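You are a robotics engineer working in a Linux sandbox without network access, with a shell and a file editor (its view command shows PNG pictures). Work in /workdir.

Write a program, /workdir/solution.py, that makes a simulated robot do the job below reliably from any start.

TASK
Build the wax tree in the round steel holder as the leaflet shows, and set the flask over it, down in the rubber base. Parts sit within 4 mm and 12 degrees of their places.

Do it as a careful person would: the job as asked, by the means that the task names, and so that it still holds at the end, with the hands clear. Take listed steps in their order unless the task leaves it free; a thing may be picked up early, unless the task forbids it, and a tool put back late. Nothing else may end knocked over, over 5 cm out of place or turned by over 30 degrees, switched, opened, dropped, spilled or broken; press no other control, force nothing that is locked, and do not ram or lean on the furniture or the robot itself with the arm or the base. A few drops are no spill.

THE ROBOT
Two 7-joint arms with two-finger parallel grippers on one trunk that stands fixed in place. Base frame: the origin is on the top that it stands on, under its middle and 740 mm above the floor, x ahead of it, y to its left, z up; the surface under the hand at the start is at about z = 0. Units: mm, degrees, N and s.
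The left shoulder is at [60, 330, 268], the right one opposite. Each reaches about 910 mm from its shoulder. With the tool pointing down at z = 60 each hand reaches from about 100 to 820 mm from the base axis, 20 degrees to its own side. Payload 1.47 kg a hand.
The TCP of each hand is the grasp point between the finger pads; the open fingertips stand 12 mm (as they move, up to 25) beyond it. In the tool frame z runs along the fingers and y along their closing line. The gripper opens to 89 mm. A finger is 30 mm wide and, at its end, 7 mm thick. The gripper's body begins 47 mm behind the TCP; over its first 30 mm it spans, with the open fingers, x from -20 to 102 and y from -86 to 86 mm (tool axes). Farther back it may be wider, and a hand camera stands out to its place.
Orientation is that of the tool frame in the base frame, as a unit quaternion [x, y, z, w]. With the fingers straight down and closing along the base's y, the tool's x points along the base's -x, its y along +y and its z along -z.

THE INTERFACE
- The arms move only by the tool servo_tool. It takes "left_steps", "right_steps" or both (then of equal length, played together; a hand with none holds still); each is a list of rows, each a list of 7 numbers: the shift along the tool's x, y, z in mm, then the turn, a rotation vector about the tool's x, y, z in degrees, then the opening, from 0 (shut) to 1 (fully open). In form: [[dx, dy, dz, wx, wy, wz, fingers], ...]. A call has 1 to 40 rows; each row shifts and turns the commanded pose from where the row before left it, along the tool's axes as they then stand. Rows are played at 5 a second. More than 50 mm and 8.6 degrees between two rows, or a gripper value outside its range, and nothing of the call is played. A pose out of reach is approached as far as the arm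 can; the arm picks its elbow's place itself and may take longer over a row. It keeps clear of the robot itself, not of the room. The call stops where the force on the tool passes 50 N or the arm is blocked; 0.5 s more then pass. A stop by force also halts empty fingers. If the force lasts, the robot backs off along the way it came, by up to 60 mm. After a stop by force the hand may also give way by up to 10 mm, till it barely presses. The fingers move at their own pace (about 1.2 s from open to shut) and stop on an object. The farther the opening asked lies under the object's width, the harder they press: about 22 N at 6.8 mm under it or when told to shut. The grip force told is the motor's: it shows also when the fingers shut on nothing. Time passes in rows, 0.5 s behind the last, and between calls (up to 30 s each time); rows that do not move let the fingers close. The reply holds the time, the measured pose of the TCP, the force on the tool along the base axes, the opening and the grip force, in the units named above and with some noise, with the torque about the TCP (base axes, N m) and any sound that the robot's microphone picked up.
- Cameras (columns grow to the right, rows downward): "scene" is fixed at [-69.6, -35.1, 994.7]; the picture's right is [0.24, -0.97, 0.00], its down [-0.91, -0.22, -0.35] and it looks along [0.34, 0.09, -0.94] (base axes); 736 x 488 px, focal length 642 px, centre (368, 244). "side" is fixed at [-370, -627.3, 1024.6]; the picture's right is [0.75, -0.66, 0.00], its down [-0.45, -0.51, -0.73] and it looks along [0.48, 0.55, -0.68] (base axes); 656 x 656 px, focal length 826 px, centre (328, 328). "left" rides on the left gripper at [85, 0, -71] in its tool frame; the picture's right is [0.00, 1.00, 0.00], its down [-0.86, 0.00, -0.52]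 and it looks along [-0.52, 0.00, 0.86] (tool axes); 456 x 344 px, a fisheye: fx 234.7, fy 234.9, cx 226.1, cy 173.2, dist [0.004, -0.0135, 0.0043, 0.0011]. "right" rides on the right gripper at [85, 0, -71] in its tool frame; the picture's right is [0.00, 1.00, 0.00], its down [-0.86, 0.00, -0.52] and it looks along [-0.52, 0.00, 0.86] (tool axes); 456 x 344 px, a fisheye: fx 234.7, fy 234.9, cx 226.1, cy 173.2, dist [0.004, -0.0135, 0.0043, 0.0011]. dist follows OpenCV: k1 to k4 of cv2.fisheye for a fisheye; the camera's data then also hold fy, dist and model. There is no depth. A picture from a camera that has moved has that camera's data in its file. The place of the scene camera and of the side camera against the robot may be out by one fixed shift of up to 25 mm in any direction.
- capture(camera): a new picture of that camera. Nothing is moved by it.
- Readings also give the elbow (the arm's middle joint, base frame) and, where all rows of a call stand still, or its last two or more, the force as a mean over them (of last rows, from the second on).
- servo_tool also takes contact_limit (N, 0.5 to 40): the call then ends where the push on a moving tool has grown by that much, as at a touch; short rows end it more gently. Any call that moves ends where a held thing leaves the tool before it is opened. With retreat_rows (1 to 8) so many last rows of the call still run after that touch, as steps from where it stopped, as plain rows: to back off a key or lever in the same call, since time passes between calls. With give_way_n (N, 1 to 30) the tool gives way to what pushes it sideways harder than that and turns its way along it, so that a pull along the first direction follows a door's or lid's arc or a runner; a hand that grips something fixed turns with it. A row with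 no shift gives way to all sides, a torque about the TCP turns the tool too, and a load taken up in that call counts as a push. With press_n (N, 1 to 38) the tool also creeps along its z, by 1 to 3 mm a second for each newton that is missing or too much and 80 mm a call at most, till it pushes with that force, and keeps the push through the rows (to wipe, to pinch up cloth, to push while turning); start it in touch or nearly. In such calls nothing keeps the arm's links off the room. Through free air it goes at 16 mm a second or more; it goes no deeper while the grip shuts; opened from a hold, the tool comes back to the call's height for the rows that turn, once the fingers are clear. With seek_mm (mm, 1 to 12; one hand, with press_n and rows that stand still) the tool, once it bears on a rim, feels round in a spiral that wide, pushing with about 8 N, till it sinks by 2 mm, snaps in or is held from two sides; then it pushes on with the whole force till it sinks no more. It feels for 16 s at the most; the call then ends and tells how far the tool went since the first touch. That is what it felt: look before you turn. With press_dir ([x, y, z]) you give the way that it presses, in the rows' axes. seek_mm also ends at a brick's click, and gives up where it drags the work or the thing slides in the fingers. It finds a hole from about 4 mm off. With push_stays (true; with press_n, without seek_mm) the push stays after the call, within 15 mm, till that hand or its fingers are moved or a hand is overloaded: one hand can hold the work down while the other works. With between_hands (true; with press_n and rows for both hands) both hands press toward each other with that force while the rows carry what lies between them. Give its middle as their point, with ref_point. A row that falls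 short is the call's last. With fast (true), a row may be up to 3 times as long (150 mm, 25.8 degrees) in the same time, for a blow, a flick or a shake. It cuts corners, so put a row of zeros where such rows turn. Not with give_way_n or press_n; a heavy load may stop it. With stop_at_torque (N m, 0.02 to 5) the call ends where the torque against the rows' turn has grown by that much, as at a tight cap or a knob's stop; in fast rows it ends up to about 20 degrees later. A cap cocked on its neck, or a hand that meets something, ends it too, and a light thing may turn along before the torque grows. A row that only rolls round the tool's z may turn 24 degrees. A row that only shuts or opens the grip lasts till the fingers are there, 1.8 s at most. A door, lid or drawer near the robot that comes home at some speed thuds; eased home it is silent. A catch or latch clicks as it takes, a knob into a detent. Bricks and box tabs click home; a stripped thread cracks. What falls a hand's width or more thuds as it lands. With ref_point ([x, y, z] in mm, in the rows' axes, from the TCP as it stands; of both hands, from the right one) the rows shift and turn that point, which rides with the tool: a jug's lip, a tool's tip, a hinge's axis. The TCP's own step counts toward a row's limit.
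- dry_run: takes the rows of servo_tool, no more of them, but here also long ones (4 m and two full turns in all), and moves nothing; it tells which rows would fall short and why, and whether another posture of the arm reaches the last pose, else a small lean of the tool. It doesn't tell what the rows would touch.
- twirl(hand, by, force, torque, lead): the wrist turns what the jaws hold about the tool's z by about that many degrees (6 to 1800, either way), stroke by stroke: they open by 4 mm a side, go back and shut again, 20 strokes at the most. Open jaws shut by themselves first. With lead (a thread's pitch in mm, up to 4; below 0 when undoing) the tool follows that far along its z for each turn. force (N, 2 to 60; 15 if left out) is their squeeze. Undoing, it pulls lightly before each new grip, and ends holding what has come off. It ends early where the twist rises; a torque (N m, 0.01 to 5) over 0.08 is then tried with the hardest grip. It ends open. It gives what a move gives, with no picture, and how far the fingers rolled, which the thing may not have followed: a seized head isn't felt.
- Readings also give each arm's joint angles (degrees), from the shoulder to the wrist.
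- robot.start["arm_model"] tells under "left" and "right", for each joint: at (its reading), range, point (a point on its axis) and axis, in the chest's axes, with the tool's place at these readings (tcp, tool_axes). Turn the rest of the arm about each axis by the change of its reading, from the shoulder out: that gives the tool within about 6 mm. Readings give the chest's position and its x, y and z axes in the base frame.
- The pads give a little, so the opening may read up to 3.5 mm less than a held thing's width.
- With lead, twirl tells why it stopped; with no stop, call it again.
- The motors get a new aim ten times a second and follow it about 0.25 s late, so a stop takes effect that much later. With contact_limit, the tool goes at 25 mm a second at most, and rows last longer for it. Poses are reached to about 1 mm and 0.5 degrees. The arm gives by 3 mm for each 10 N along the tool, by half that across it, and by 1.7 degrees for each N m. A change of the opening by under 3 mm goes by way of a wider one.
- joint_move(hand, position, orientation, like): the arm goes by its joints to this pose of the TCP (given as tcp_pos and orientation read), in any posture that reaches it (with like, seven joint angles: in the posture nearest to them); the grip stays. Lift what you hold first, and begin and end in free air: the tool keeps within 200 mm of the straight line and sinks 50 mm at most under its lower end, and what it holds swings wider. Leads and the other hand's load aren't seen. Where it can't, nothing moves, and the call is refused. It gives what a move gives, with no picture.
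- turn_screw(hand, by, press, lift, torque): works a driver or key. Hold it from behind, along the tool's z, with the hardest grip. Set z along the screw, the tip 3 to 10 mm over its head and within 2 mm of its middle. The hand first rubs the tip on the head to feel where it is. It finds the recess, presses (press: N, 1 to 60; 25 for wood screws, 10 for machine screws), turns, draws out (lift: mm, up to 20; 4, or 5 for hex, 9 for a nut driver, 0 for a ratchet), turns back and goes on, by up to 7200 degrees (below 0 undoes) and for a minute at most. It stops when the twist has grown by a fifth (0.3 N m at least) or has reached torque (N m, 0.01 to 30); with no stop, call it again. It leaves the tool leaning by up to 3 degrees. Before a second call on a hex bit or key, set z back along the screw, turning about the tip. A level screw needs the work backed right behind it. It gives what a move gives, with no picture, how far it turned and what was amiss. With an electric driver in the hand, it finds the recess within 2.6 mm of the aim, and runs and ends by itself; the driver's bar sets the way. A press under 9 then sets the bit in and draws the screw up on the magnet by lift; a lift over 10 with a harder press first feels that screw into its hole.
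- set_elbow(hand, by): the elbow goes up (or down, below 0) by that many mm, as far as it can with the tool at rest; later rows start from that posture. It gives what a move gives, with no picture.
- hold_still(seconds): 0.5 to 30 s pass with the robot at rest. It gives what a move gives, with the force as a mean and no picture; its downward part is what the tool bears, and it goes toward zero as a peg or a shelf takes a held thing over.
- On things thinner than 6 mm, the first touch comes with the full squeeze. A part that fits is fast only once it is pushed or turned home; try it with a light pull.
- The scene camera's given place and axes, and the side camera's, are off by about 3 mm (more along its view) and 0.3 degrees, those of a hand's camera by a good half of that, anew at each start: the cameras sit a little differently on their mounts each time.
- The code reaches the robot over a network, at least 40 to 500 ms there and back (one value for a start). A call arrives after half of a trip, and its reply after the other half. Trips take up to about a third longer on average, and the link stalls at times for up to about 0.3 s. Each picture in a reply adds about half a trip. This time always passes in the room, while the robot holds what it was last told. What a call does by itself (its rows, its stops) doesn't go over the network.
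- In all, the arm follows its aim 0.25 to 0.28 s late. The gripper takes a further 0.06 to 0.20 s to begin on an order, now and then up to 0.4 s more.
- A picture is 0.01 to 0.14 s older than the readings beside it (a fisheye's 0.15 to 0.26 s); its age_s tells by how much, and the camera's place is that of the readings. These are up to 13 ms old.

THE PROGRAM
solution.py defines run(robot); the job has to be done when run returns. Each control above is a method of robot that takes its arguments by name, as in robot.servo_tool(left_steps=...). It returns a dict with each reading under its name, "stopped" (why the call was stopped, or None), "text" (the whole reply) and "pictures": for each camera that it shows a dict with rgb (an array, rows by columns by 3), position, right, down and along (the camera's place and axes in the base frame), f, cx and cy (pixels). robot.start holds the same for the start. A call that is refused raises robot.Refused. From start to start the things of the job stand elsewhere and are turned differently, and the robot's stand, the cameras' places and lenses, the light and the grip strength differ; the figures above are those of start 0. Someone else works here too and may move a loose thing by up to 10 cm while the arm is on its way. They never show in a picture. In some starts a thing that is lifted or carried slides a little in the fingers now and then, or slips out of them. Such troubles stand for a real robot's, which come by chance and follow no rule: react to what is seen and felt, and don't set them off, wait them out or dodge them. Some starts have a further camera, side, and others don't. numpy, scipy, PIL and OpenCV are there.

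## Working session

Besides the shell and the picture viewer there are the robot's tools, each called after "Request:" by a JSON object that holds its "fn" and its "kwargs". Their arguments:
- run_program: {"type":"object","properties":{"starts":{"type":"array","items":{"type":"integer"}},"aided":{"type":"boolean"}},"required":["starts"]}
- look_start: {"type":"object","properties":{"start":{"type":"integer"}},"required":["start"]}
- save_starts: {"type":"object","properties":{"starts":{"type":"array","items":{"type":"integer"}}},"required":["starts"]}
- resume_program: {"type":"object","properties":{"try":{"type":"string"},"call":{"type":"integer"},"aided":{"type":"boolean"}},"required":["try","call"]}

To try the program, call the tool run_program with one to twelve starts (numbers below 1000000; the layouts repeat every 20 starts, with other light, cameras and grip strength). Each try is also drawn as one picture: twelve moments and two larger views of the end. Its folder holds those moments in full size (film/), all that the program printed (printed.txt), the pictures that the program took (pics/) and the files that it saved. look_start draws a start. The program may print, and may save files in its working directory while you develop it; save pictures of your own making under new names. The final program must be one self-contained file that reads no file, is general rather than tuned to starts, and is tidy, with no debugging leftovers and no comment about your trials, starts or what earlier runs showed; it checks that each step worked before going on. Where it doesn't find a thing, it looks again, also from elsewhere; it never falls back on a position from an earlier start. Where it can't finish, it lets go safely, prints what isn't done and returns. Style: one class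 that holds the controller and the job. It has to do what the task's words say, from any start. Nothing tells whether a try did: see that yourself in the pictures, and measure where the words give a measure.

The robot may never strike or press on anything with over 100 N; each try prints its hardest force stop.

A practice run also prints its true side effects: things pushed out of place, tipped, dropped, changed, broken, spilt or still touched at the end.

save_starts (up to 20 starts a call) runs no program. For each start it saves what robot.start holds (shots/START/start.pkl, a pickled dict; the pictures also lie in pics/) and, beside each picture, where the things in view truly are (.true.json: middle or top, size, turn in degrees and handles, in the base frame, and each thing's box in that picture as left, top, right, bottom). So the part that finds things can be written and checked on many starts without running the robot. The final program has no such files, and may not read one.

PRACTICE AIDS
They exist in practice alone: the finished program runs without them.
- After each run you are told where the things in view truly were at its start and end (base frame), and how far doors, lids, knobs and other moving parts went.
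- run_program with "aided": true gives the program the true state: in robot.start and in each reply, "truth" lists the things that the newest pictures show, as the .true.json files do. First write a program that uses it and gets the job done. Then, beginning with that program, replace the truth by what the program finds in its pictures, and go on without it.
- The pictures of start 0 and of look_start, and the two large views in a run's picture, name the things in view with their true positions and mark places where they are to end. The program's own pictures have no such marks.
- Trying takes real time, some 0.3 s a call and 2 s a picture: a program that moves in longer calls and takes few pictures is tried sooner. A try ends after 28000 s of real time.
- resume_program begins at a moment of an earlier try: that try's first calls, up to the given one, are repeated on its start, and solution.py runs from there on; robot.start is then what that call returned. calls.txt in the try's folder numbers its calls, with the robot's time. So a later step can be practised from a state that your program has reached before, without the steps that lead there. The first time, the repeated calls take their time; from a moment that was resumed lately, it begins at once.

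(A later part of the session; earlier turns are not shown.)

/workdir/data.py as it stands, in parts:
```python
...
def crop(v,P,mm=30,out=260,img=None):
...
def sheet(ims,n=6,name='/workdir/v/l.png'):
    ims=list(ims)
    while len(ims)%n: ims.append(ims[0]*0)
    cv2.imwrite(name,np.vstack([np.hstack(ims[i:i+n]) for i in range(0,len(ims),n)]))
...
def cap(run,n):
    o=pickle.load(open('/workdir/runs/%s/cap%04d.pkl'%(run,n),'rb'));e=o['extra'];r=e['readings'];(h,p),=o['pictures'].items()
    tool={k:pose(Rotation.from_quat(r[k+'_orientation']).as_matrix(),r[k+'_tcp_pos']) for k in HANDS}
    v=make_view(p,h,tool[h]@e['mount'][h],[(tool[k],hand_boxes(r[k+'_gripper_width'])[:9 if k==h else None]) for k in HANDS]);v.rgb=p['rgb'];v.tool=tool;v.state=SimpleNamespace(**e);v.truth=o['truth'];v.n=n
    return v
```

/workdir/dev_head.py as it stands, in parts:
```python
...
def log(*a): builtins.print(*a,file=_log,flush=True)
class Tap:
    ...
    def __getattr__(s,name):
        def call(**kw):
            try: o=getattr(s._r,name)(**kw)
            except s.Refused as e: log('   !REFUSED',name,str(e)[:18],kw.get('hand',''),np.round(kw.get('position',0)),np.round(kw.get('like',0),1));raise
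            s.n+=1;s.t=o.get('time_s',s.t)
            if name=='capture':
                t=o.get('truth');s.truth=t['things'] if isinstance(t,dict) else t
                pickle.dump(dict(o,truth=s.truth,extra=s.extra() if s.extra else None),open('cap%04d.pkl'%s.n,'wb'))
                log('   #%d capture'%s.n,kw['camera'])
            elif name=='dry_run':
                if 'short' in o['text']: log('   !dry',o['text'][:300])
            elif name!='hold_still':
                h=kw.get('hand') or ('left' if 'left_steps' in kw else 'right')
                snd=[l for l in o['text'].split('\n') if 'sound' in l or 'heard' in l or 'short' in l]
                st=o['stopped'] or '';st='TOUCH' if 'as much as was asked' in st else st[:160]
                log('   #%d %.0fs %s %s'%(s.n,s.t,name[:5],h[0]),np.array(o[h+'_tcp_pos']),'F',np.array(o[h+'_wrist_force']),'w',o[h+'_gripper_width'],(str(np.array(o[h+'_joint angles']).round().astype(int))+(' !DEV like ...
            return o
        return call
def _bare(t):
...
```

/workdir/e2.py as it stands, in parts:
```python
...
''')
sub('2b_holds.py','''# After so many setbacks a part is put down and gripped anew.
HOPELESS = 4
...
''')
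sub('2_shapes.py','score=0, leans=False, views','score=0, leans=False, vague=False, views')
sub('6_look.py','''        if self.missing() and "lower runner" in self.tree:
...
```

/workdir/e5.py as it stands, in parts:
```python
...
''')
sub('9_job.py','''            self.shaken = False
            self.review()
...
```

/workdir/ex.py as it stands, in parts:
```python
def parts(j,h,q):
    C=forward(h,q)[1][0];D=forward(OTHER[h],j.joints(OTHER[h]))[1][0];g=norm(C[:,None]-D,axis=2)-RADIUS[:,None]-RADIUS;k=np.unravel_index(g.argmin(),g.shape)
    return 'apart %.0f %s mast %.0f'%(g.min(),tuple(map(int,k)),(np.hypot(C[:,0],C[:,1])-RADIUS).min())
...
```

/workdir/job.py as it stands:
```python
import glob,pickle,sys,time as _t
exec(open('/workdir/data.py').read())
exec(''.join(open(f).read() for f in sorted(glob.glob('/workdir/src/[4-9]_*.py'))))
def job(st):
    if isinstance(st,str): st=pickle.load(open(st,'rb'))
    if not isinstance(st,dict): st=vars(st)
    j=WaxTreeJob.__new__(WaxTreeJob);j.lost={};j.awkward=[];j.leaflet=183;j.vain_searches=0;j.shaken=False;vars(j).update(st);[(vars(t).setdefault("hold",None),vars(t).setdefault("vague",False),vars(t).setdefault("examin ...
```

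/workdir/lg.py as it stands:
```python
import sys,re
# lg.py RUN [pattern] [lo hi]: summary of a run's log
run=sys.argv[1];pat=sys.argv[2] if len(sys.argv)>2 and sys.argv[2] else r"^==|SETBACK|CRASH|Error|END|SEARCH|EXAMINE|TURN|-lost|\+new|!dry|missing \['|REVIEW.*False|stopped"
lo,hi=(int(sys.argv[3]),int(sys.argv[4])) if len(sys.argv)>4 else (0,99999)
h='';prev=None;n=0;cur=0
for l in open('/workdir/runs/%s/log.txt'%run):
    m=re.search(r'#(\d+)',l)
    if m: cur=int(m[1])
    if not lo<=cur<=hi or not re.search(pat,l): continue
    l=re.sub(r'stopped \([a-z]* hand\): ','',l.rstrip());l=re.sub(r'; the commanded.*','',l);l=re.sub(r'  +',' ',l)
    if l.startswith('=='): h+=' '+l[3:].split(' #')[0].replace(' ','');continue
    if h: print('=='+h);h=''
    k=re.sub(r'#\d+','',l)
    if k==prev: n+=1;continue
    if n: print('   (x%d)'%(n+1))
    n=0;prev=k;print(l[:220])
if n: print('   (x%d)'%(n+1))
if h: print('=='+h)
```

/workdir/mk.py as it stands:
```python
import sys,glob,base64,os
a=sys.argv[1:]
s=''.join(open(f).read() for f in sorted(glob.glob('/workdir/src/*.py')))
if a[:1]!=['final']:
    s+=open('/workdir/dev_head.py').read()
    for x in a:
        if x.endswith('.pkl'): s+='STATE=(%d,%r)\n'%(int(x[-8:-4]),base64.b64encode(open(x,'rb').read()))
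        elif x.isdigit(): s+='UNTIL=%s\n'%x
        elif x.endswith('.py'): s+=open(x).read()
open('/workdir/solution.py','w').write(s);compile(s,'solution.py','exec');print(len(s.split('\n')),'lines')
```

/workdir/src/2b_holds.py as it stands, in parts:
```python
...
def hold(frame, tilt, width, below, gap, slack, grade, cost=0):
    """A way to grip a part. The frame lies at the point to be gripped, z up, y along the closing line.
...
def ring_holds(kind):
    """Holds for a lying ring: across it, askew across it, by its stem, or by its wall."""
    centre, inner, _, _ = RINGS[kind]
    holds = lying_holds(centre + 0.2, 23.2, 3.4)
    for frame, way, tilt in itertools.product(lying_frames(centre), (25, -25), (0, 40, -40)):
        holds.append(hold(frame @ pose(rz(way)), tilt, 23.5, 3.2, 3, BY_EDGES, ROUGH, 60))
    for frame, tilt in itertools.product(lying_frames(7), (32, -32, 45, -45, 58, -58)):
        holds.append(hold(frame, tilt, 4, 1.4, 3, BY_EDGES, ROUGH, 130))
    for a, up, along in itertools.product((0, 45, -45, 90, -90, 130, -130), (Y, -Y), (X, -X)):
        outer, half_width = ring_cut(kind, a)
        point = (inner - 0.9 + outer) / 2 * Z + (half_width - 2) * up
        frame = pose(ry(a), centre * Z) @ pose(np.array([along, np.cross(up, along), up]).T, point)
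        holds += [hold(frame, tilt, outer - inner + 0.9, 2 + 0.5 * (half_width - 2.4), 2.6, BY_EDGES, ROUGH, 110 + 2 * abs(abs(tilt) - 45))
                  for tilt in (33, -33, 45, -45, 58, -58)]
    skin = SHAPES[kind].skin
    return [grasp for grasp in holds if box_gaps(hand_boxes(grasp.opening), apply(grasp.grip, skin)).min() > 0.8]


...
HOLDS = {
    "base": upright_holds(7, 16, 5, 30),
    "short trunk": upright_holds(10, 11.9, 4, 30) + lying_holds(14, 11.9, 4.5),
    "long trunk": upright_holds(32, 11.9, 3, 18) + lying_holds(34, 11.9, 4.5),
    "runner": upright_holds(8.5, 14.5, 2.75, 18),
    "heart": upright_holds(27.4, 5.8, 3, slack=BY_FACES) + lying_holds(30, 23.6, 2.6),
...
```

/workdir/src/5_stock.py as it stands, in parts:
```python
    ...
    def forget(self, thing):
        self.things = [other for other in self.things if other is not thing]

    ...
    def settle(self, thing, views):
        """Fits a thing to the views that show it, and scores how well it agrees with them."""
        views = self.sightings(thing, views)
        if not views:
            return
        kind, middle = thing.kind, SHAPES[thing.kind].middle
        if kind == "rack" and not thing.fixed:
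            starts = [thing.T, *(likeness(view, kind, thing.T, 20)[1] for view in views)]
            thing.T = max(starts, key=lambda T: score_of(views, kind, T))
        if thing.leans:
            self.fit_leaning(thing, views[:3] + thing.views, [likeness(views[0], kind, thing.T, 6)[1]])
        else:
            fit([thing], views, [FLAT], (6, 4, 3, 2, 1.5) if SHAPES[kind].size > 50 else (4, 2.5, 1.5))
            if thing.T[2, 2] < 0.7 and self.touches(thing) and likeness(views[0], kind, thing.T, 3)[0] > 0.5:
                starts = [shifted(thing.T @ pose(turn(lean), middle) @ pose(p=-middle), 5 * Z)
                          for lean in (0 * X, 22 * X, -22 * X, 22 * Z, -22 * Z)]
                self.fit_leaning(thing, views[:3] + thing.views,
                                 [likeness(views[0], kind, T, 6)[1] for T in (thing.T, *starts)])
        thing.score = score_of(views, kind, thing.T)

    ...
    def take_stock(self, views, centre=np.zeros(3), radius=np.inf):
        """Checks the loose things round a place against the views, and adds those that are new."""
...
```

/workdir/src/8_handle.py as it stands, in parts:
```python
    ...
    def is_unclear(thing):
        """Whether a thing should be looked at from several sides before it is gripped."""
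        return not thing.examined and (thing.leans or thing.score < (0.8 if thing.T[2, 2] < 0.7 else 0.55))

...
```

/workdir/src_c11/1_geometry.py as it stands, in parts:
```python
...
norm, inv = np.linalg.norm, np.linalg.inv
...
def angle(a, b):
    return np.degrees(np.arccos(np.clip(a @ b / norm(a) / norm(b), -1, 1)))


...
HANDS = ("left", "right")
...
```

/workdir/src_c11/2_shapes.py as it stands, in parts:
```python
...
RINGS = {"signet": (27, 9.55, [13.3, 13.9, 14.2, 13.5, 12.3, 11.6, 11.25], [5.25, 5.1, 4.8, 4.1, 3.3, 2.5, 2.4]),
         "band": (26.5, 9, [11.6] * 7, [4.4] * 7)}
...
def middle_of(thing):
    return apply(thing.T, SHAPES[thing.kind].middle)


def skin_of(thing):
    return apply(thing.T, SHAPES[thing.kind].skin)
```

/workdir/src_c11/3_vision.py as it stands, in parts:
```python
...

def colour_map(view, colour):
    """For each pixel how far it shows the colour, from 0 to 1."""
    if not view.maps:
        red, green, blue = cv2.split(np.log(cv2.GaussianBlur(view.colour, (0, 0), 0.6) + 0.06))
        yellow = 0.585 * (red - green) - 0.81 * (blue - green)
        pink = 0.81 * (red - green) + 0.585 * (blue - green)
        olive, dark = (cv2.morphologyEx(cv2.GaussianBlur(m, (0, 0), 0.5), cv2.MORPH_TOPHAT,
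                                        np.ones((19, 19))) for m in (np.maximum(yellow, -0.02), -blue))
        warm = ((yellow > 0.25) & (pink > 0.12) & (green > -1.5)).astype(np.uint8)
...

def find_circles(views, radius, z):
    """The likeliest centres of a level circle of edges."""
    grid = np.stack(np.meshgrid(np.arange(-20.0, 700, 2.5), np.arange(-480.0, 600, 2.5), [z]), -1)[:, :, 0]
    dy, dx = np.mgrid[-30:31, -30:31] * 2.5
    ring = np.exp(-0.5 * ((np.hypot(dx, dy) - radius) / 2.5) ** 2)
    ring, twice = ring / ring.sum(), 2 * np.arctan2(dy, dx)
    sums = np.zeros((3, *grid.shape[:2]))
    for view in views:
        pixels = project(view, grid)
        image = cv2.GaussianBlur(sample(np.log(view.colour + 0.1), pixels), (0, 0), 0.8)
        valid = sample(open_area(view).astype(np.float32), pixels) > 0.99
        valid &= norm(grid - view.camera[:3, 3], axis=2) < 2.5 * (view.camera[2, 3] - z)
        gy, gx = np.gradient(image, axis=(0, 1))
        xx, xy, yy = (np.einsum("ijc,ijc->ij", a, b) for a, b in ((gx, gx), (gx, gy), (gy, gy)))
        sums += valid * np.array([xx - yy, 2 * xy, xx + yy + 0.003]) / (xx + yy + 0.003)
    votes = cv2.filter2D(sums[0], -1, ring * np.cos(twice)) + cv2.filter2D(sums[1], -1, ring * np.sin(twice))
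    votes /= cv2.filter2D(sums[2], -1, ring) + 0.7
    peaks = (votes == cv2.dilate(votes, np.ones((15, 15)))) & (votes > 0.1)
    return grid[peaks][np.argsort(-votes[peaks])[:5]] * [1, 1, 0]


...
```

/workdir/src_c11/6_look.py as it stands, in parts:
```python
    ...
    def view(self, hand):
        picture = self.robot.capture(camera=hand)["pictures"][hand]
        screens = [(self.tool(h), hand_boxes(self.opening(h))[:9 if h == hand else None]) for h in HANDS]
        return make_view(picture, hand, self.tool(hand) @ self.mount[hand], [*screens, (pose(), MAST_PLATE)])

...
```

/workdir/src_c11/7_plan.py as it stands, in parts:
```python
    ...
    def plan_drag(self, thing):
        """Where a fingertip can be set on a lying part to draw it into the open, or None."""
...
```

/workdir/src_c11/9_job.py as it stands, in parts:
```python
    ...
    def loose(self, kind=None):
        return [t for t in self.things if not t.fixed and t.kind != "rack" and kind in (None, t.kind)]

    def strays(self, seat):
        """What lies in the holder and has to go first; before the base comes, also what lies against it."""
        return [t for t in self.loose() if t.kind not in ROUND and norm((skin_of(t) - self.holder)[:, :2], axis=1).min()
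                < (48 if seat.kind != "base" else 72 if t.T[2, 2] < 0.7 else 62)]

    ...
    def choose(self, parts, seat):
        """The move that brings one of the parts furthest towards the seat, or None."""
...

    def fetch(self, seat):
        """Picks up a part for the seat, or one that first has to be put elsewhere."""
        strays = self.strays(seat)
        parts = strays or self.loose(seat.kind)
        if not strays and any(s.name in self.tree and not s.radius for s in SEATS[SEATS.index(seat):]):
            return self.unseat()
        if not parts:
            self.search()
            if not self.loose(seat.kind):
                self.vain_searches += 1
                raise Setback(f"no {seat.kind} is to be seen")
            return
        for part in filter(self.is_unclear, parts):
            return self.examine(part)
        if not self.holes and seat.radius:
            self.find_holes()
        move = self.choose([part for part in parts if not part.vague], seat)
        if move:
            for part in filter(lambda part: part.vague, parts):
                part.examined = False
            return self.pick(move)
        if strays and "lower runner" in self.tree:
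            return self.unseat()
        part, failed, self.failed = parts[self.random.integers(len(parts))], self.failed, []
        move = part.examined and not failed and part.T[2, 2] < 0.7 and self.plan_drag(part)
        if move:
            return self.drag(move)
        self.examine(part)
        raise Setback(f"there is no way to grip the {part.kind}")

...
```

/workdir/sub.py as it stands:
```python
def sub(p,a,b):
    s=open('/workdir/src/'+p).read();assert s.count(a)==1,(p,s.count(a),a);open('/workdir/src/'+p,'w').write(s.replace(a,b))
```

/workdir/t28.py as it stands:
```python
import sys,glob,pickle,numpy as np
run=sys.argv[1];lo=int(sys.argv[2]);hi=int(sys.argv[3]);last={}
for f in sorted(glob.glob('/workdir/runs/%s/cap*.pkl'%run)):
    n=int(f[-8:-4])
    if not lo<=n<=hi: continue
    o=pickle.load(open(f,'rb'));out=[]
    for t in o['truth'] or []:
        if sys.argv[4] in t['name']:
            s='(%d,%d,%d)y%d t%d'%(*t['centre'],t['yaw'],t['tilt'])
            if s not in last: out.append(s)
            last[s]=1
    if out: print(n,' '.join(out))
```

```bash
cd /workdir; cat > e1.py <<'E'
from sub import sub
sub('2b_holds.py','''        holds += [hold(frame, tilt, outer - inner + 0.9, 2 + 0.5 * (half_width - 2.4), 2.6,''','''        holds += [hold(frame, tilt, outer - inner + 0.9, min(half_width - 0.4, 3.6), 2.6,''')
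sub('9_job.py','''        move = self.choose([part for part in parts if not part.vague], seat)
''','''        move = self.choose([part for part in parts if not part.vague and (strays or not self.resists(part))], seat)
''')
sub('9_job.py','''        part, failed, self.failed = parts[self.random.integers(len(parts))], self.failed, []
        move = part.examined and not failed and part.T[2, 2] < 0.7 and self.plan_drag(part)
''','''        part = parts[self.random.integers(len(parts))]
        stuck, self.failed = self.resists(part) or (is_lying(part) and not self.failed), []
        move = stuck and part.examined and self.plan_drag(part)
''')
sub('9_job.py','''    def fetch(self, seat):''','''    def resists(self, part):
        """Whether a lying part has been reached for several times in vain."""
        return is_lying(part) and sum(norm(T[:3, 3] - middle_of(part)) < 45 for _, T in self.failed) > 2

    def fetch(self, seat):''')
sub('2_shapes.py','''def skin_of(thing):''','''def is_lying(thing):
    return thing.T[2, 2] < 0.7


def skin_of(thing):''')
E
python e1.py; grep -n "T\[2, 2\] < 0.7" src/*; sed -i 's/thing.T\[2, 2\] < 0.7 and self.touches/is_lying(thing) and self.touches/; ' src/5_stock.py; sed -i 's/0.8 if thing.T\[2, 2\] < 0.7 else/0.8 if is_lying(thing) else/' src/8_handle.py; sed -i 's/72 if t.T\[2, 2\] < 0.7 else/72 if is_lying(t) else/' src/9_job.py;  grep -n "T\[2, 2\] < 0.7" src/*
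python -c "
exec(open('job.py').read())
from collections import Counter
for k in RINGS: print(k,Counter(h.cost for h in HOLDS[k] if h.cost>100))"
cat t71.py t75.py; python lg.py 030_start214 "PICK|SETBACK|DRAG|EXAM|DROP|new|lost|->" 150 460
```

```text
src/2_shapes.py:149:    return thing.T[2, 2] < 0.7
src/5_stock.py:68:            if thing.T[2, 2] < 0.7 and self.touches(thing) and likeness(views[0], kind, thing.T, 3)[0] > 0.5:
src/8_handle.py:52:        return not thing.examined and (thing.leans or thing.score < (0.8 if thing.T[2, 2] < 0.7 else 0.55))
src/9_job.py:9:                < (48 if seat.kind != "base" else 72 if t.T[2, 2] < 0.7 else 62)]
src/2_shapes.py:149:    return thing.T[2, 2] < 0.7
signet Counter({110: 40, 134: 32, 136: 32, 130: 24})
band Counter({110: 56, 130: 20})
exec(open('/workdir/job.py').read())
# t71.py RUN point mm caps: crops with the outlines of the known things and the olive map
run=sys.argv[1];c=np.array(eval(sys.argv[2]),float);mm=float(sys.argv[3]);ims=[]
for n in map(int,sys.argv[4:]):
    v=cap(run,n);im,pr=crop(v,c,mm,300);raw=im.copy()
    for t in v.state.things:
        if norm(middle_of(t)-c)<mm+SHAPES[t.kind].size:
            for u in pr(apply(t.T,outline(v,SHAPES[t.kind],t.T)[0][::2])): cv2.circle(im,tuple(int(a) for a in np.round(u)),0,(0,255,255),-1)
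    m=(np.clip(colour_map(v,'olive'),0,1)*255).astype(np.uint8)
    ims+=[label(im,str(n)),crop(v,c,mm,300,cv2.cvtColor(m,cv2.COLOR_GRAY2BGR))[0]]
sheet(ims,4)
exec(open('/workdir/job.py').read())
import re
S=[];P=[]
for f in sorted(glob.glob('runs/023*/log.txt')+glob.glob('runs/027*/log.txt')):
    run=f[5:-8];L=open(f).read()
    if run in('027_start19','027_start18'): L=L[:60000]
    for m in re.finditer(r'\n got w .*? signet',L):
        n=int(re.findall(r'#(\d+) capture',L[:m.start()])[-1]);v=cap(run,n);j=job(v.state)
        t=min(j.loose('signet'),key=lambda t:norm(middle_of(t)-v.tool[v.hand][:3,3]));j.settle(t,[v]);S.append((t.T[2,2]>.7,t.score))
    for m in re.finditer(r'\n INSERT #\d+ (signet|band)',L):
        n=int(re.findall(r'#(\d+) capture',L[m.start():m.start()+600])[0]);v=cap(run,n);j=job(v.state);j.sought=lambda c:['signet']
        for h,l in j.load.items():
            if l: j.things.append(new_thing(l.kind,v.tool[h]@l.T))
        p=list(j.patches(v,'olive',j.holder,66));P.append(len(p))
S=np.array(S)
for u in (0,1): print(u,np.percentile(S[S[:,0]==u,1],[0,2,5,25,50]))
print('false patches',np.bincount(P))
 REFIT #158 short trunk [0. 0.] yaw -0.8 -> -0.8 agree 0.00
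 REFIT #168 lower runner [-0.2 0.1] yaw 180.0 -> -179.3 agree 0.58
PICK #168 left signet[254.8 11.1 4.2] y133 t85 s0.95 tilt 40 cost 59 hold 30 rack
SETBACK #196 signet 1 the signet slipped out
 REFIT #212 lower runner [-0.2 0.1] yaw -179.3 -> -179.4 agree 0.68
 +new #221 signet[281.6 120.8 18.4] y-6 t85 s0.58
EXAMINE #221 signet[281.6 120.8 18.4] y-6 t85 s0.58
 -> []
 +new #265 signet[319.5 278.4 9.3] y-175 t85 s0.72L
EXAMINE #265 signet[319.5 278.4 9.3] y-175 t85 s0.72L
 -> []
 +new #293 signet[293.9 281.8 33.3] y127 t0 s0.68
EXAMINE #293 signet[293.9 281.8 33.3] y127 t0 s0.68
 -> ['band[299.4 265.1 32.8] y8 t0 s0.96']
PICK #344 right signet[ 494.6 -102.9 4.2] y-109 t85 s0.97 tilt 40 cost 41 hold 30 rack
DROP #367 signet [453.7 84.2 440.1] holder [337. -69.8]
SETBACK #370 signet 1 the signet slipped out
 REFIT #382 lower runner [-0.1 0.2] yaw -179.4 -> -179.3 agree 0.65
 +new #404 signet[169.2 -21.9 4.2] y111 t85 s0.96
 +new #410 signet[280.6 119.2 18.4] y-4 t85 s0.56
EXAMINE #410 signet[280.6 119.2 18.4] y-4 t85 s0.56
 +new #421 signet[281.5 120.6 18.4] y-5 t85 s0.63
 -> ['signet[281.5 120.6 18.4] y-5 t85 s0.63']
PICK #421 left signet[210.6 35.3 4.2] y6 t85 s0.93 tilt 40 cost 23 hold 30 rack
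PICK #454 right signet[270.8 181. 33.3] y149 t0 s0.87 tilt 0 cost 45 hold 0 seat
```

```bash
cd /workdir; python t71.py 030_start214 "(281,120,18)" 45 215 218 221 410; ls runs/030_start214/cap04[0-2]*; cat data.py | head -60
```

```text
runs/030_start214/cap0401.pkl
runs/030_start214/cap0404.pkl
runs/030_start214/cap0407.pkl
runs/030_start214/cap0410.pkl
runs/030_start214/cap0413.pkl
runs/030_start214/cap0416.pkl
runs/030_start214/cap0421.pkl
runs/030_start214/cap0425.pkl
import glob,pickle,sys,time as _t
exec(''.join(open(f).read() for f in sorted(glob.glob('/workdir/src/[123]_*.py'))))
np.set_printoptions(precision=2,suppress=True,linewidth=200)
CAM=pose(ry(-31.3)@rz(90),[85,0,-71])
KIND={'rubber sprue base':'base','short wax trunk':'short trunk','long wax trunk':'long trunk','wax runner':'runner','green signet pattern':'signet','blue band pattern':'band','purple heart pattern':'heart'}
def folder(s): return glob.glob('/workdir/runs/00[89]_start%d'%s)[0]
def load_views(s):
    V=[];TT=[]
    for f in sorted(glob.glob(folder(s)+'/cap*.pkl')):
        o=pickle.load(open(f,'rb'))
        for t in o['truth'] or []:
            if not any(u['name']==t['name'] and np.linalg.norm(np.subtract(u['centre'],t['centre']))<3 for u in TT): TT.append(t)
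        for h,p in o['pictures'].items():
            if h in HANDS:
                v=make_view(p,h,given_camera(p),[]);e=o.get('extra');v.tool=pose(Rotation.from_quat(e[h+'_orientation']).as_matrix(),e[h+'_tcp_pos']) if e else v.camera@inv(CAM);v.camera=v.tool@CAM if e else v.camera;v.screens=[(v.tool,hand_boxes(89)[:9])];v.rgb=p['rgb'];V.append(v)
    return V,TT
def true_pose(t):
    k=KIND[t['name']];c=np.array(t['centre'],float);y=t['yaw'];S=SHAPES[k]
    R=rz(y-90) if k=='runner' else rz(y)
    if k=='signet': R=R@rx(t['tilt'])
    P=S.points@R.T;lo,hi=P.min(0),P.max(0)
    if k=='runner':
        P=S.points@rz(-90).T;return k,pose(R,c-rz(y)@((P.min(0)+P.max(0))/2))
    return k,pose(R,c-R@((S.points.min(0)+S.points.max(0))/2))
def crop(v,P,mm=30,out=260,img=None):
    P=np.array(P,float);e=v.camera[:3,3];w=P-e;d=norm(w);w/=d
    r=v.camera[:3,0];r=r-w*(r@w);r/=norm(r);dn=np.cross(w,r)
    g=(np.arange(out)-out/2+.5)*2*mm/out
    uv=project(v,P+g[None,:,None]*r+g[:,None,None]*dn).astype(np.float32)
    im=cv2.remap(v.rgb[...,::-1].copy() if img is None else img,uv[...,0],uv[...,1],cv2.INTER_CUBIC)
    im=np.clip((im/255.)**.75*255,0,255).astype(np.uint8)
    def pr(Q):
        Q=np.asarray(Q,float)-e;s=d/(Q@w);return np.stack([(Q@r)*s,(Q@dn)*s],-1)*out/2/mm+out/2-.5
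    return np.ascontiguousarray(im),pr
def drawn(v,items,out=260,mm=None,at=None):
    S=SHAPES[items[0][0]];im,pr=crop(v,apply(items[0][1],S.middle) if at is None else at,mm or S.size*1.15,out)
    for k,T in items:
        P=outline(v,SHAPES[k],T)[0]
        for u in pr(apply(T,P)): cv2.circle(im,tuple(int(a) for a in np.round(u)),1,(0,255,255),-1)
    return im
def sheet(ims,n=6,name='/workdir/v/l.png'):
    ims=list(ims)
    while len(ims)%n: ims.append(ims[0]*0)
    cv2.imwrite(name,np.vstack([np.hstack(ims[i:i+n]) for i in range(0,len(ims),n)]))
def label(im,t): cv2.putText(im,t,(3,13),0,.45,(255,255,255),1,cv2.LINE_AA);return im
exec(open('/workdir/src/2b_holds.py').read())
def cap(run,n):
    o=pickle.load(open('/workdir/runs/%s/cap%04d.pkl'%(run,n),'rb'));e=o['extra'];r=e['readings'];(h,p),=o['pictures'].items()
    tool={k:pose(Rotation.from_quat(r[k+'_orientation']).as_matrix(),r[k+'_tcp_pos']) for k in HANDS}
    v=make_view(p,h,tool[h]@e['mount'][h],[(tool[k],hand_boxes(r[k+'_gripper_width'])[:9 if k==h else None]) for k in HANDS]);v.rgb=p['rgb'];v.tool=tool;v.state=SimpleNamespace(**e);v.truth=o['truth'];v.n=n
    return v
```

View /workdir/v/l.png

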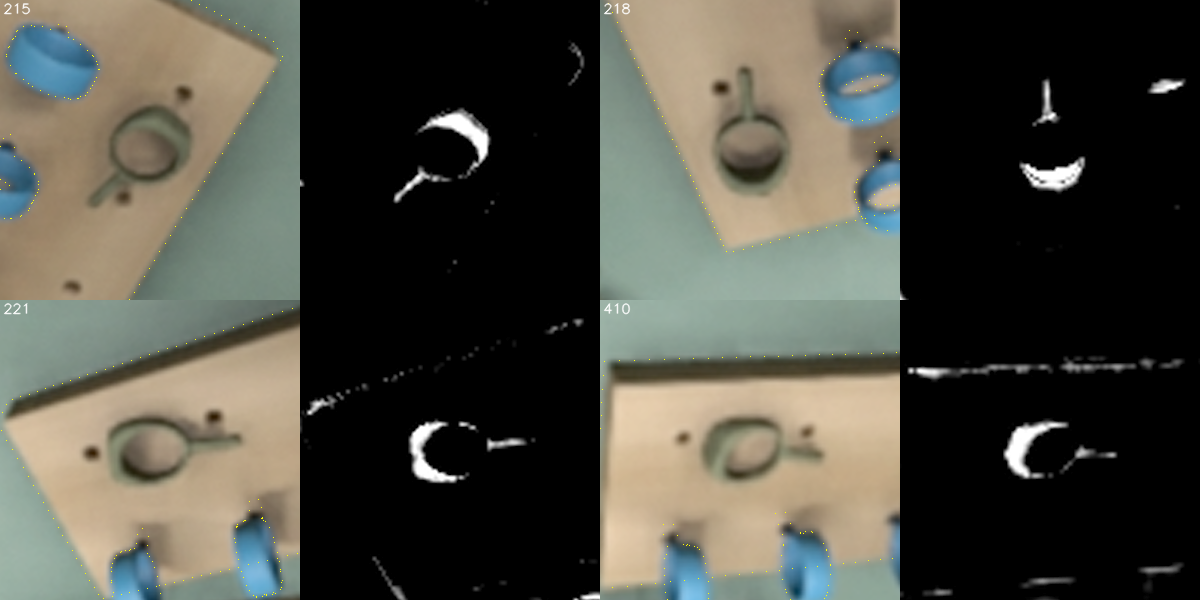

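```bash
cd /workdir; cat > t82.py <<'E'
exec(open('/workdir/job.py').read())
ims=[]
for n in (215,218,221,410):
    v=cap('030_start214',n);c=np.array([281,120,18.])
    red, green, blue = cv2.split(np.log(cv2.GaussianBlur(v.colour, (0, 0), 0.6) + 0.06))
    yellow = 0.585 * (red - green) - 0.81 * (blue - green)
    pink = 0.81 * (red - green) + 0.585 * (blue - green)
    bh=cv2.morphologyEx(pink,cv2.MORPH_BLACKHAT,np.ones((19,19)))
    db=cv2.morphologyEx(-blue,cv2.MORPH_TOPHAT,np.ones((19,19)))
    f=lambda m,a,b:crop(v,c,45,240,cv2.cvtColor((np.clip((m-a)/(b-a),0,1)*255).astype(np.uint8),cv2.COLOR_GRAY2BGR))[0]
    ims+=[crop(v,c,45,240)[0],f(yellow,0,0.5),f(pink,0,0.3),f(bh,0,0.15),f(db,0,0.8)]
sheet(ims,5)
E
python t82.py
```

```text
(no output)
```

View /workdir/v/l.png

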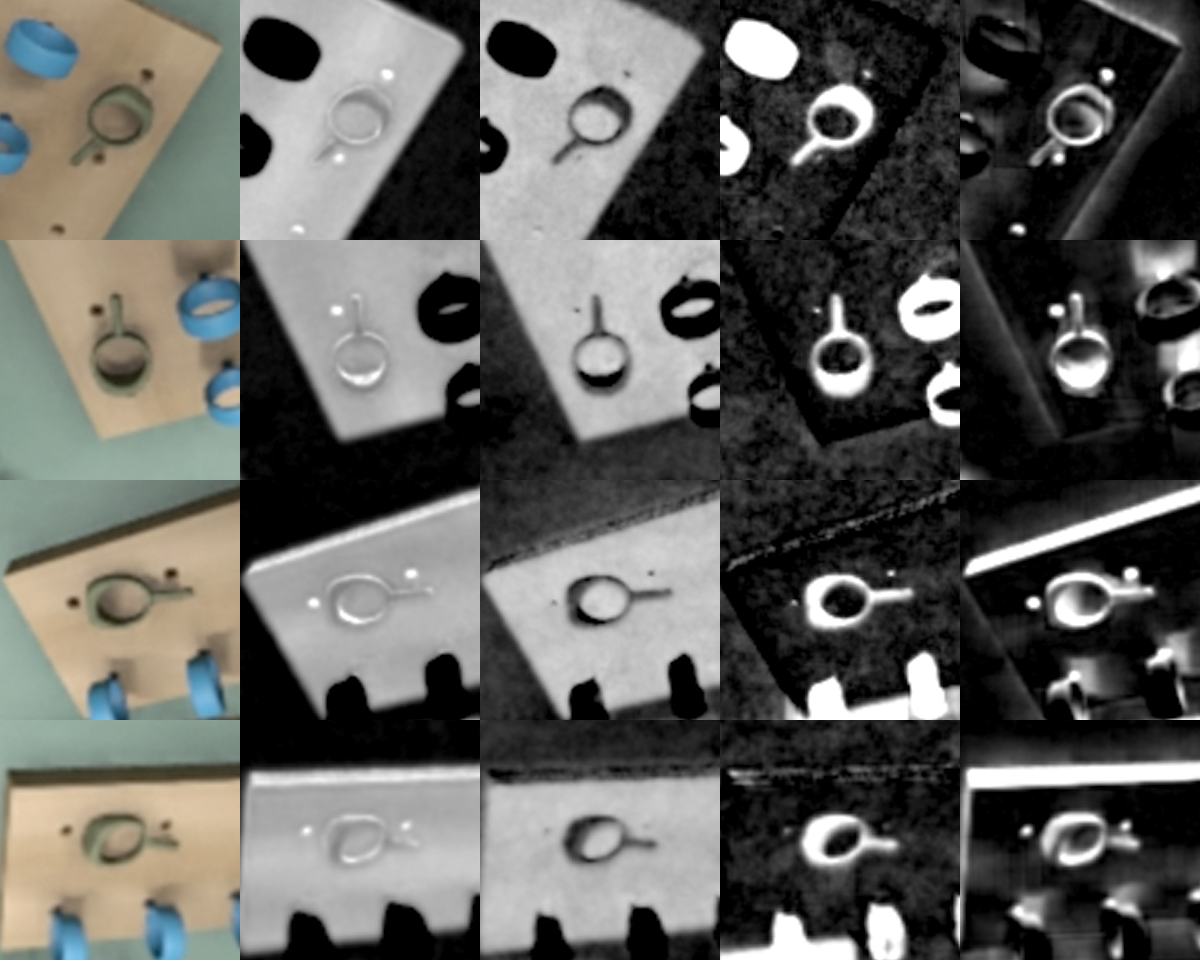

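```bash
cd /workdir; python t75.py; cat > e1.py <<'E'
from sub import sub
s=open('src/3_vision.py').read()
a=s.index('def colour_map');b=s.index('def find_circles')
s=s[:a]+'''def stands_out(image):
    """How far each pixel lies above its surroundings."""
    return cv2.morphologyEx(cv2.GaussianBlur(image, (0, 0), 0.5), cv2.MORPH_TOPHAT, np.ones((19, 19)))


def region(mask, least, margin):
    """The solid parts of a mask, with a margin round them."""
    return cv2.dilate(cv2.erode(mask.astype(np.uint8), np.ones((least, least))), np.ones((margin, margin))) > 0


def olive_map(green, blue, yellow, pink):
    """The signets differ little from the mat, so they are told from each background in its own way."""
    wood = region((yellow > 0.25) & (pink > 0.12) & (green > -1.5), 3, 9)
    rubber = region((abs(yellow) < 0.07) & (pink > 0.13) & (green < -0.6) & (green > -1.6), 5, 35)
    on_mat = [(stands_out(np.maximum(yellow, -0.02)) - 0.025) / 0.07, (stands_out(-blue) - 0.05) / 0.2,
              (0.3 - 0.24 * wood - pink) / 0.06, (green + 2.1) / 0.4]
    on_wood = [(stands_out(-pink) - 0.05) / 0.06, (yellow - 0.22) / 0.08, (0.2 - pink) / 0.04, wood]
    lit = [(yellow - 0.13) / 0.06, (0.09 - pink) / 0.04, (green + 0.6) / 0.2]
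    on_rubber = np.minimum((yellow - 0.06) / 0.08, (0.14 - 0.06 * wood * (green > -0.5) - pink) / 0.06)
    return np.where(rubber, on_rubber, np.max([np.min(test, axis=0) for test in (on_mat, on_wood, lit)], axis=0))


def colour_map(view, colour):
    """For each pixel how far it shows the colour, from 0 to 1."""
    if not view.maps:
        red, green, blue = cv2.split(np.log(cv2.GaussianBlur(view.colour, (0, 0), 0.6) + 0.06))
        yellow = 0.585 * (red - green) - 0.81 * (blue - green)
        pink = 0.81 * (red - green) + 0.585 * (blue - green)
        neutral = (0.2 - abs(yellow)) / 0.08
        tests = {
            "olive": [olive_map(green, blue, yellow, pink)],
            "red": [(pink - 0.28) / 0.2, yellow / 0.15, (red + 1.8) / 0.3],
            "purple": [(pink - 0.28) / 0.2, -yellow / 0.1, (blue + 1.6) / 0.3],
            "blue": [(-yellow - 0.1) / 0.2, (0.3 - pink) / 0.2, (blue + 1.6) / 0.3],
            "wood": [(yellow - 0.15) / 0.1, (pink - 0.03) / 0.08, (0.45 - pink) / 0.1],
            "black": [(pink - 0.03) / 0.1, (-0.2 - green) / 0.2, (0.4 - pink) / 0.1],
            "steel": [np.maximum(pink - 0.1, blue / 3 - 0.15) / 0.08, neutral, (green + 0.6) / 0.3],
            "grey": [pink / 0.06, neutral, (0.2 - green) / 0.3]}
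        view.maps.update({name: np.min(test, axis=0).clip(0, 1).astype(np.float32) for name, test in tests.items()})
    return view.maps[colour]


'''+s[b:]
open('src/3_vision.py','w').write(s)
E
python e1.py; python t75.py; python t71.py 030_start214 "(281,120,18)" 65 215 218 221 410 454 456 2>&1 | tail -1; ls runs/030_start214/cap04[5-7]*
```

```text
0 [0.62 0.78 0.85 0.92 0.94]
1 [0.55 0.58 0.63 0.83 0.88]
false patches [131   6]
0 [0.62 0.78 0.85 0.92 0.94]
1 [0.83 0.85 0.89 0.95 0.96]
false patches [131   6]
FileNotFoundError: [Errno 2] No such file or directory: '/workdir/runs/030_start214/cap0456.pkl'
runs/030_start214/cap0454.pkl
runs/030_start214/cap0462.pkl
runs/030_start214/cap0475.pkl
runs/030_start214/cap0476.pkl
runs/030_start214/cap0479.pkl
```

```bash
cd /workdir; python lg.py 030_start207 "PICK|SETBACK|DRAG|EXAM|DROP|new|lost|->|UNSEAT|END" 1000 1130; ls runs/030_start207/state10* runs/030_start208/state13[2-9]*
```

```text
DROP #1007 band [471.4 -74. 433.9] holder [336.9 -20.1]
SETBACK #1010 band 4 the band slipped out
 REFIT #1022 upper runner [-0.1 0.4] yaw 179.3 -> 179.7 agree 0.59
 +new #1031 band[507.3 -67. 4.4] y-111 t90 s0.96
PICK #1031 left band[308.7 250.2 32.8] y175 t0 s0.95 tilt 0 cost 20 hold 0 seat
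DROP #1046 band [470.8 -74.4 432.4] holder [336.9 -20.1]
SETBACK #1049 band 4 the band slipped out
 REFIT #1061 upper runner [-0.1 -0.1] yaw 179.7 -> 179.8 agree 0.57
 +new #1074 band[363.7 -22.8 19.2] y87 t132 s0.80L
EXAMINE #1074 band[363.7 -22.8 19.2] y87 t132 s0.80L
 +new #1082 band[373. -18.5 35.5] y116 t0 s0.75
 -> ['holder[336.9 -20.1 7. ] y-0 t0 s0.98', 'base[337. -20.7 14. ] y4 t0 s0.00', 'short trunk[335.3 -20.8 26.8] y-0 t0 s0.00', 'band[373. -18.5 35.5] y116 t0 s0.75']
UNSEAT #1082 band 3
PICK #1082 left band[359.7 -37.1 109. ] y-36 t0 s1.00 tilt 0 cost 21 hold 0 rack
UNSEAT #1115 band 2
PICK #1115 right band[307.3 -19.9 109. ] y180 t0 s1.00 tilt 0 cost 26 hold 0 rack
runs/030_start207/state1002.pkl
runs/030_start207/state1031.pkl
runs/030_start207/state1041.pkl
runs/030_start207/state1082.pkl
runs/030_start207/state1093.pkl
runs/030_start208/state1329.pkl
runs/030_start208/state1340.pkl
runs/030_start208/state1353.pkl
runs/030_start208/state1365.pkl
runs/030_start208/state1376.pkl
runs/030_start208/state1386.pkl
```

```bash
cd /workdir; ls runs/030_start207/cap10[4-6]*; cat st.py
```

```text
runs/030_start207/cap1044.pkl
runs/030_start207/cap1045.pkl
runs/030_start207/cap1055.pkl
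runs/030_start207/cap1058.pkl
runs/030_start207/cap1061.pkl
runs/030_start207/cap1065.pkl
runs/030_start207/cap1068.pkl
import sys,pickle
exec(open('/workdir/data.py').read())
run,n=sys.argv[1],int(sys.argv[2]);pickle.dump(pickle.load(open('runs/%s/cap%04d.pkl'%(run,n),'rb'))['extra'],open('runs/%s/state%04d.pkl'%(run,n),'wb'))
```

```bash
cd /workdir; cat > e2.py <<'E'
s=open('dev_head.py').read()
s=s.replace("            try: o=getattr(s._r,name)(**kw)\n","            cpu=_time.process_time()-getattr(s,'cpu',0);t0=s.t\n            try: o=getattr(s._r,name)(**kw)\n")
s=s.replace("            s.n+=1;s.t=o.get('time_s',s.t)\n","""            s.n+=1;s.t=o.get('time_s',s.t)
            if name=='joint_move' and hasattr(s,'q'):
                d=abs(np.array(o[kw['hand']+'_joint angles'])-s.q[kw['hand']]).max();log('   JM %.0f %.1f cpu %.1f'%(d,s.t-t0,cpu))
            if 'left_joint angles' in o: s.q={h:np.array(o[h+'_joint angles']) for h in HANDS}
            if 'leant' in o.get('text',''): log('   !LEANT #%d'%s.n,[l for l in o['text'].split('\\n') if 'leant' in l])
""")
s=s.replace("            return o\n        return call","            s.cpu=_time.process_time()\n            return o\n        return call")
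open('dev_head.py','w').write(s)
E
python e2.py; sed -i 's/|stopped"/|stopped|LEANT|set_e"/' lg.py; python st.py 030_start207 1055; python mk.py runs/030_start207/state1055.pkl
```

```text
2279 lines
```

Request:
{"fn": "resume_program", "kwargs": {"try": "030_start207", "call": 1055, "aided": true}}

```text
start 207: the program ran to its end; ended at 1918 s after 0 calls; force stops 0; side effects: none; picture: runs/034_start207/film.png
truly, at the start (base frame, mm): rubber sprue base middle [446.0, -255.0, 10.0], turned -86.0 degrees; short wax trunk middle [244.0, -247.0, 14.0], turned 122.0 degrees; wax runner middle [143.0, 70.0, 9.0], turned -87.0 degrees; green signet pattern middle [176.0, 201.0, 4.0], turned -38.0 degrees; green signet pattern middle [477.0, 210.0, 4.0], turned -138.0 degrees; green signet pattern middle [494.0, 88.0, 4.0], turned -139.0 degrees; green signet pattern middle [311.0, -6.0, 8.0], turned 95.0 degrees; green signet pattern middle [427.0, 273.0, 4.0], turned -101.0 degrees; long wax trunk middle [492.0, -24.0, 23.0], turned 175.0 degrees; wax runner middle [128.0, -32.0, 9.0], turned -130.0 degrees; blue band pattern middle [309.0, 252.0, 25.0], turned -6.0 degrees; blue band pattern middle [305.0, 212.0, 25.0], turned -6.0 degrees; blue band pattern middle [301.0, 172.0, 25.0], turned -6.0 degrees; blue band pattern middle [297.0, 132.0, 25.0], turned -6.0 degrees; blue band pattern middle [293.0, 92.0, 25.0], turned -6.0 degrees; purple heart pattern middle [352.0, -6.0, 22.0], turned 28.0 degrees
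truly, at the end (base frame, mm): rubber sprue base middle [336.0, -19.0, 14.0], turned -87.0 degrees; short wax trunk middle [337.0, -19.0, 26.0], turned 124.0 degrees; wax runner middle [339.0, -22.0, 89.0], turned 52.0 degrees; green signet pattern middle [254.0, 344.0, 4.0], turned -135.0 degrees; green signet pattern middle [358.0, -50.0, 24.0], turned -53.0 degrees; green signet pattern middle [267.0, 254.0, 26.0], turned -86.0 degrees; green signet pattern middle [447.0, -95.0, 18.0], turned 111.0 degrees; green signet pattern middle [283.0, 268.0, 34.0], turned 13.0 degrees; long wax trunk middle [336.0, -20.0, 65.0], turned -178.0 degrees; wax runner middle [335.0, -17.0, 41.0], turned -153.0 degrees; blue band pattern middle [345.0, 412.0, 4.0], turned -141.0 degrees; blue band pattern middle [367.0, -11.0, 13.0], turned 104.0 degrees; blue band pattern middle [360.0, -38.0, 102.0], turned 143.0 degrees; blue band pattern middle [307.0, -17.0, 102.0], turned -6.0 degrees; blue band pattern middle [360.0, -2.0, 102.0], turned -146.0 degrees; purple heart pattern middle [220.0, -90.0, 18.0], turned 0.0 degrees
CRASH
```

```bash
cd /workdir; cat runs/034_start207/log.txt | tail -20
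```

```text
CRASH Traceback (most recent call last):
  File "solution.py", line 2274, in run
    try: j.work()
         ~~~~~~^^
  File "solution.py", line 2166, in work
    self.survey()
    ~~~~~~~~~~~^^
  File "solution.py", line 2083, in recover
    self.readings = self.robot.hold_still(seconds=0.5)
                    ~~~~~~~~~~~~~~~~~~~~~^^^^^^^^^^^^^
  File "solution.py", line 2190, in call
    cpu=_time.process_time()-getattr(s,'cpu',0);t0=s.t
        ~~~~~~~~~~~~~~~~~~~~^~~~~~~~~~~~~~~~~~~
TypeError: unsupported operand type(s) for -: 'float' and 'function'

END 0s #1055 cpu 2
```

```bash
cd /workdir; sed -i "s/getattr(s,'cpu',0)/vars(s).get('cpu',0)/; s/hasattr(s,'q')/'q' in vars(s)/" dev_head.py; python t28.py 030_start207 1055 1058 signet; python mk.py runs/030_start207/state1055.pkl
```

```text
1055 (328,-47,55)y74 t6 (358,-36,55)y-52 t7 (307,-18,55)y-178 t6 (360,-1,55)y39 t6 (328,10,55)y108 t7
2279 lines
```

View /workdir/runs/034_start207/film.png

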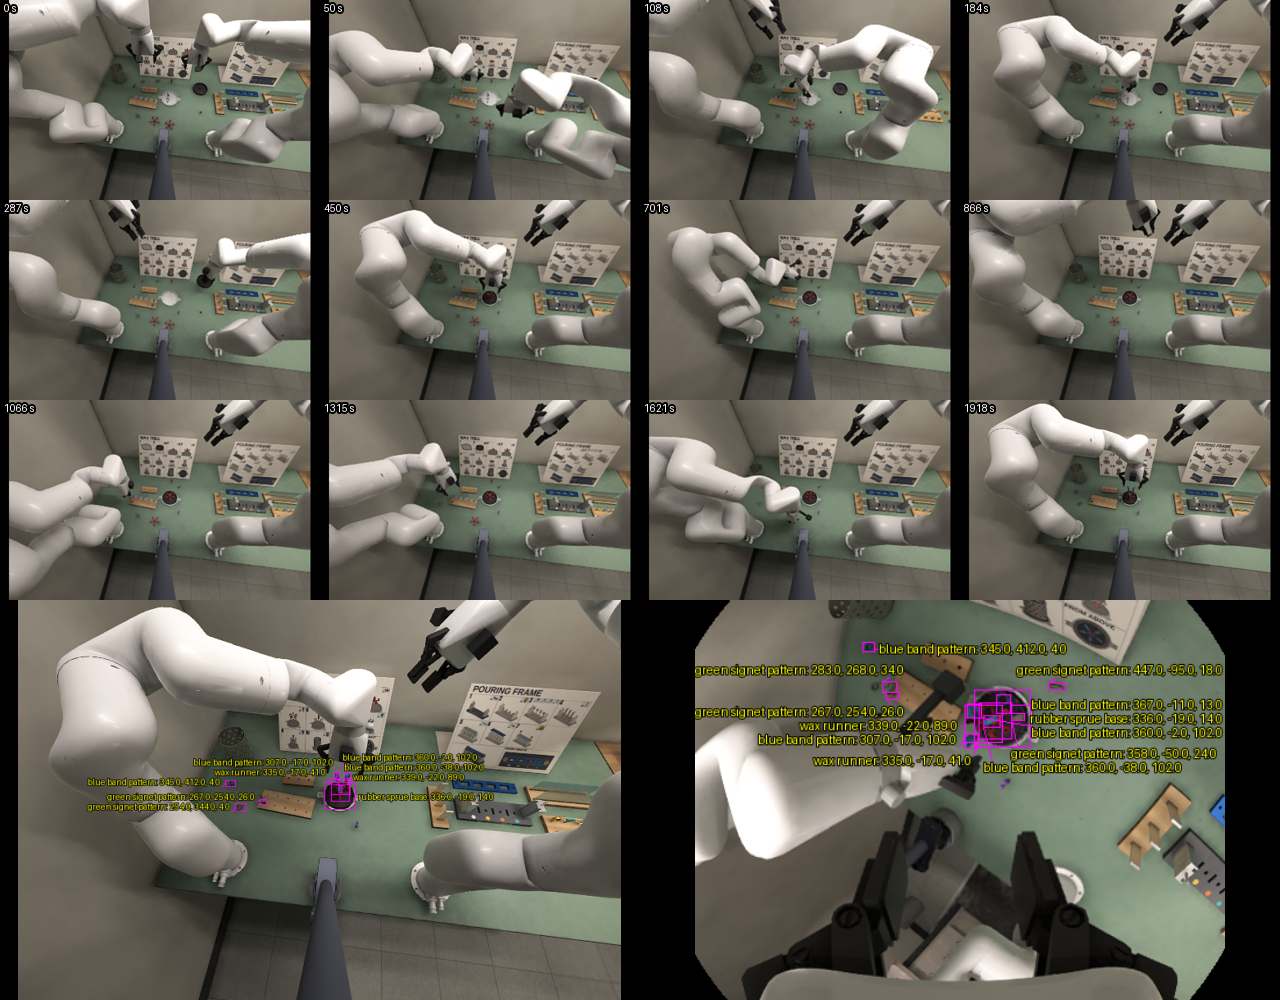

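```bash
cd /workdir; cat > t83.py <<'E'
exec(open('/workdir/job.py').read())
run='030_start207';ns=[int(f[-8:-4]) for f in sorted(glob.glob('runs/%s/cap10[6-8]*.pkl'%run))];print(ns)
for grp in ([n for n in ns if 1064<n<=1074],[n for n in ns if 1074<n<=1082]):
    V=[cap(run,n) for n in grp];j=job(V[-1].state)
    for t in j.loose('band'):
        if norm(middle_of(t)-j.holder)<70: j.forget(t)
    j.lost['band']=j.holder
    j.take_stock(V,j.holder+20*Z,100)
    print(grp,[(middle_of(t),round(t.score,2),angle(t.T[:3,2],Z),t.leans,t.vague) for t in j.loose('band')])
    print([(t['centre'],t['tilt']) for t in V[-1].truth if 'band' in t['name'] and t['centre'][2]<60])
E
python t83.py
```

```text
[1061, 1065, 1068, 1074, 1078, 1082, 1087]
[1065, 1068, 1074] [(array([507.34, -66.99,   4.4 ]), np.float64(0.96), np.float64(89.99999737265946), False, np.False_), (array([363.75, -22.81,  19.18]), np.float64(0.8), np.float64(132.05658151523826), True, np.True_)]
[([359.0, -21.0, 24.0], 128), ([515.0, -69.0, 4.0], 90)]
[1078, 1082] [(array([507.56, -67.11,   4.4 ]), np.float64(0.95), np.float64(90.00009541197569), False, np.False_)]
[([359.0, -21.0, 24.0], 128), ([515.0, -69.0, 4.0], 90)]
```

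```bash
cd /workdir; cat > t84.py <<'E'
import re,glob,sys
for f in sorted(sum((glob.glob('runs/%s*/log.txt'%p) for p in sys.argv[1:]),[])):
    L=open(f).read().split('\n');held=None;out=[];picks=0
    for k,l in enumerate(L):
        if l.startswith('PICK'): pk=l;picks+=1
        if l.startswith(' got w'): held=pk.split()[2][0];k0=k
        if l.startswith(' LETGO') or l.startswith('DROP'): held=None
        if 'slipped out' in l and not any(x.startswith('DROP') for x in L[max(0,k-14):k]):
            h=pk.split()[2][0];prev=None
            i=max(i for i in range(k) if L[i].startswith('PICK'))
            seq=[re.match(r'\s+#(\d+) (\d+)s (\w+) %s \[(.*?)\].* w (\S+)'%h,x) for x in L[i:k]];seq=[m for m in seq if m]
            z=[j for j,m in enumerate(seq) if float(m[5])>1][-1]
            print(f[5:-8],re.sub(r'\[.*','',pk.split(None,3)[3]),pk.split()[-1],'#'+seq[z][1],seq[z][4],'->',seq[min(z+1,len(seq)-1)][4],seq[min(z+1,len(seq)-1)][3])
    
E
python t84.py 023 027 028 029 030; ls -d runs/02[3789]* runs/030* | wc -l
```

```text
027_start1 flask seat #1114 278.2 345.6 125.  -> 278.2 346.1 181.1 servo
027_start12 signet aside #625 429.7 -75.   87.5 -> 430.2 -74.6  54.4 servo
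027_start18 signet rack #281 178.3 171.   98.6 -> 179.  170.7  98.4 servo
027_start19 signet seat #292 260.8  47.  151.2 -> 260.8  47.  151.2 joint
027_start19 signet aside #585 72.7 85.2 35.8 -> 74.2 81.5 89.3 servo
027_start19 signet aside #707 85.5 81.7 34.  -> 87.9 78.3 91.4 servo
030_start214 signet rack #192 273.7 114.9  98.  -> 274.3 114.5  72.1 servo
34
```

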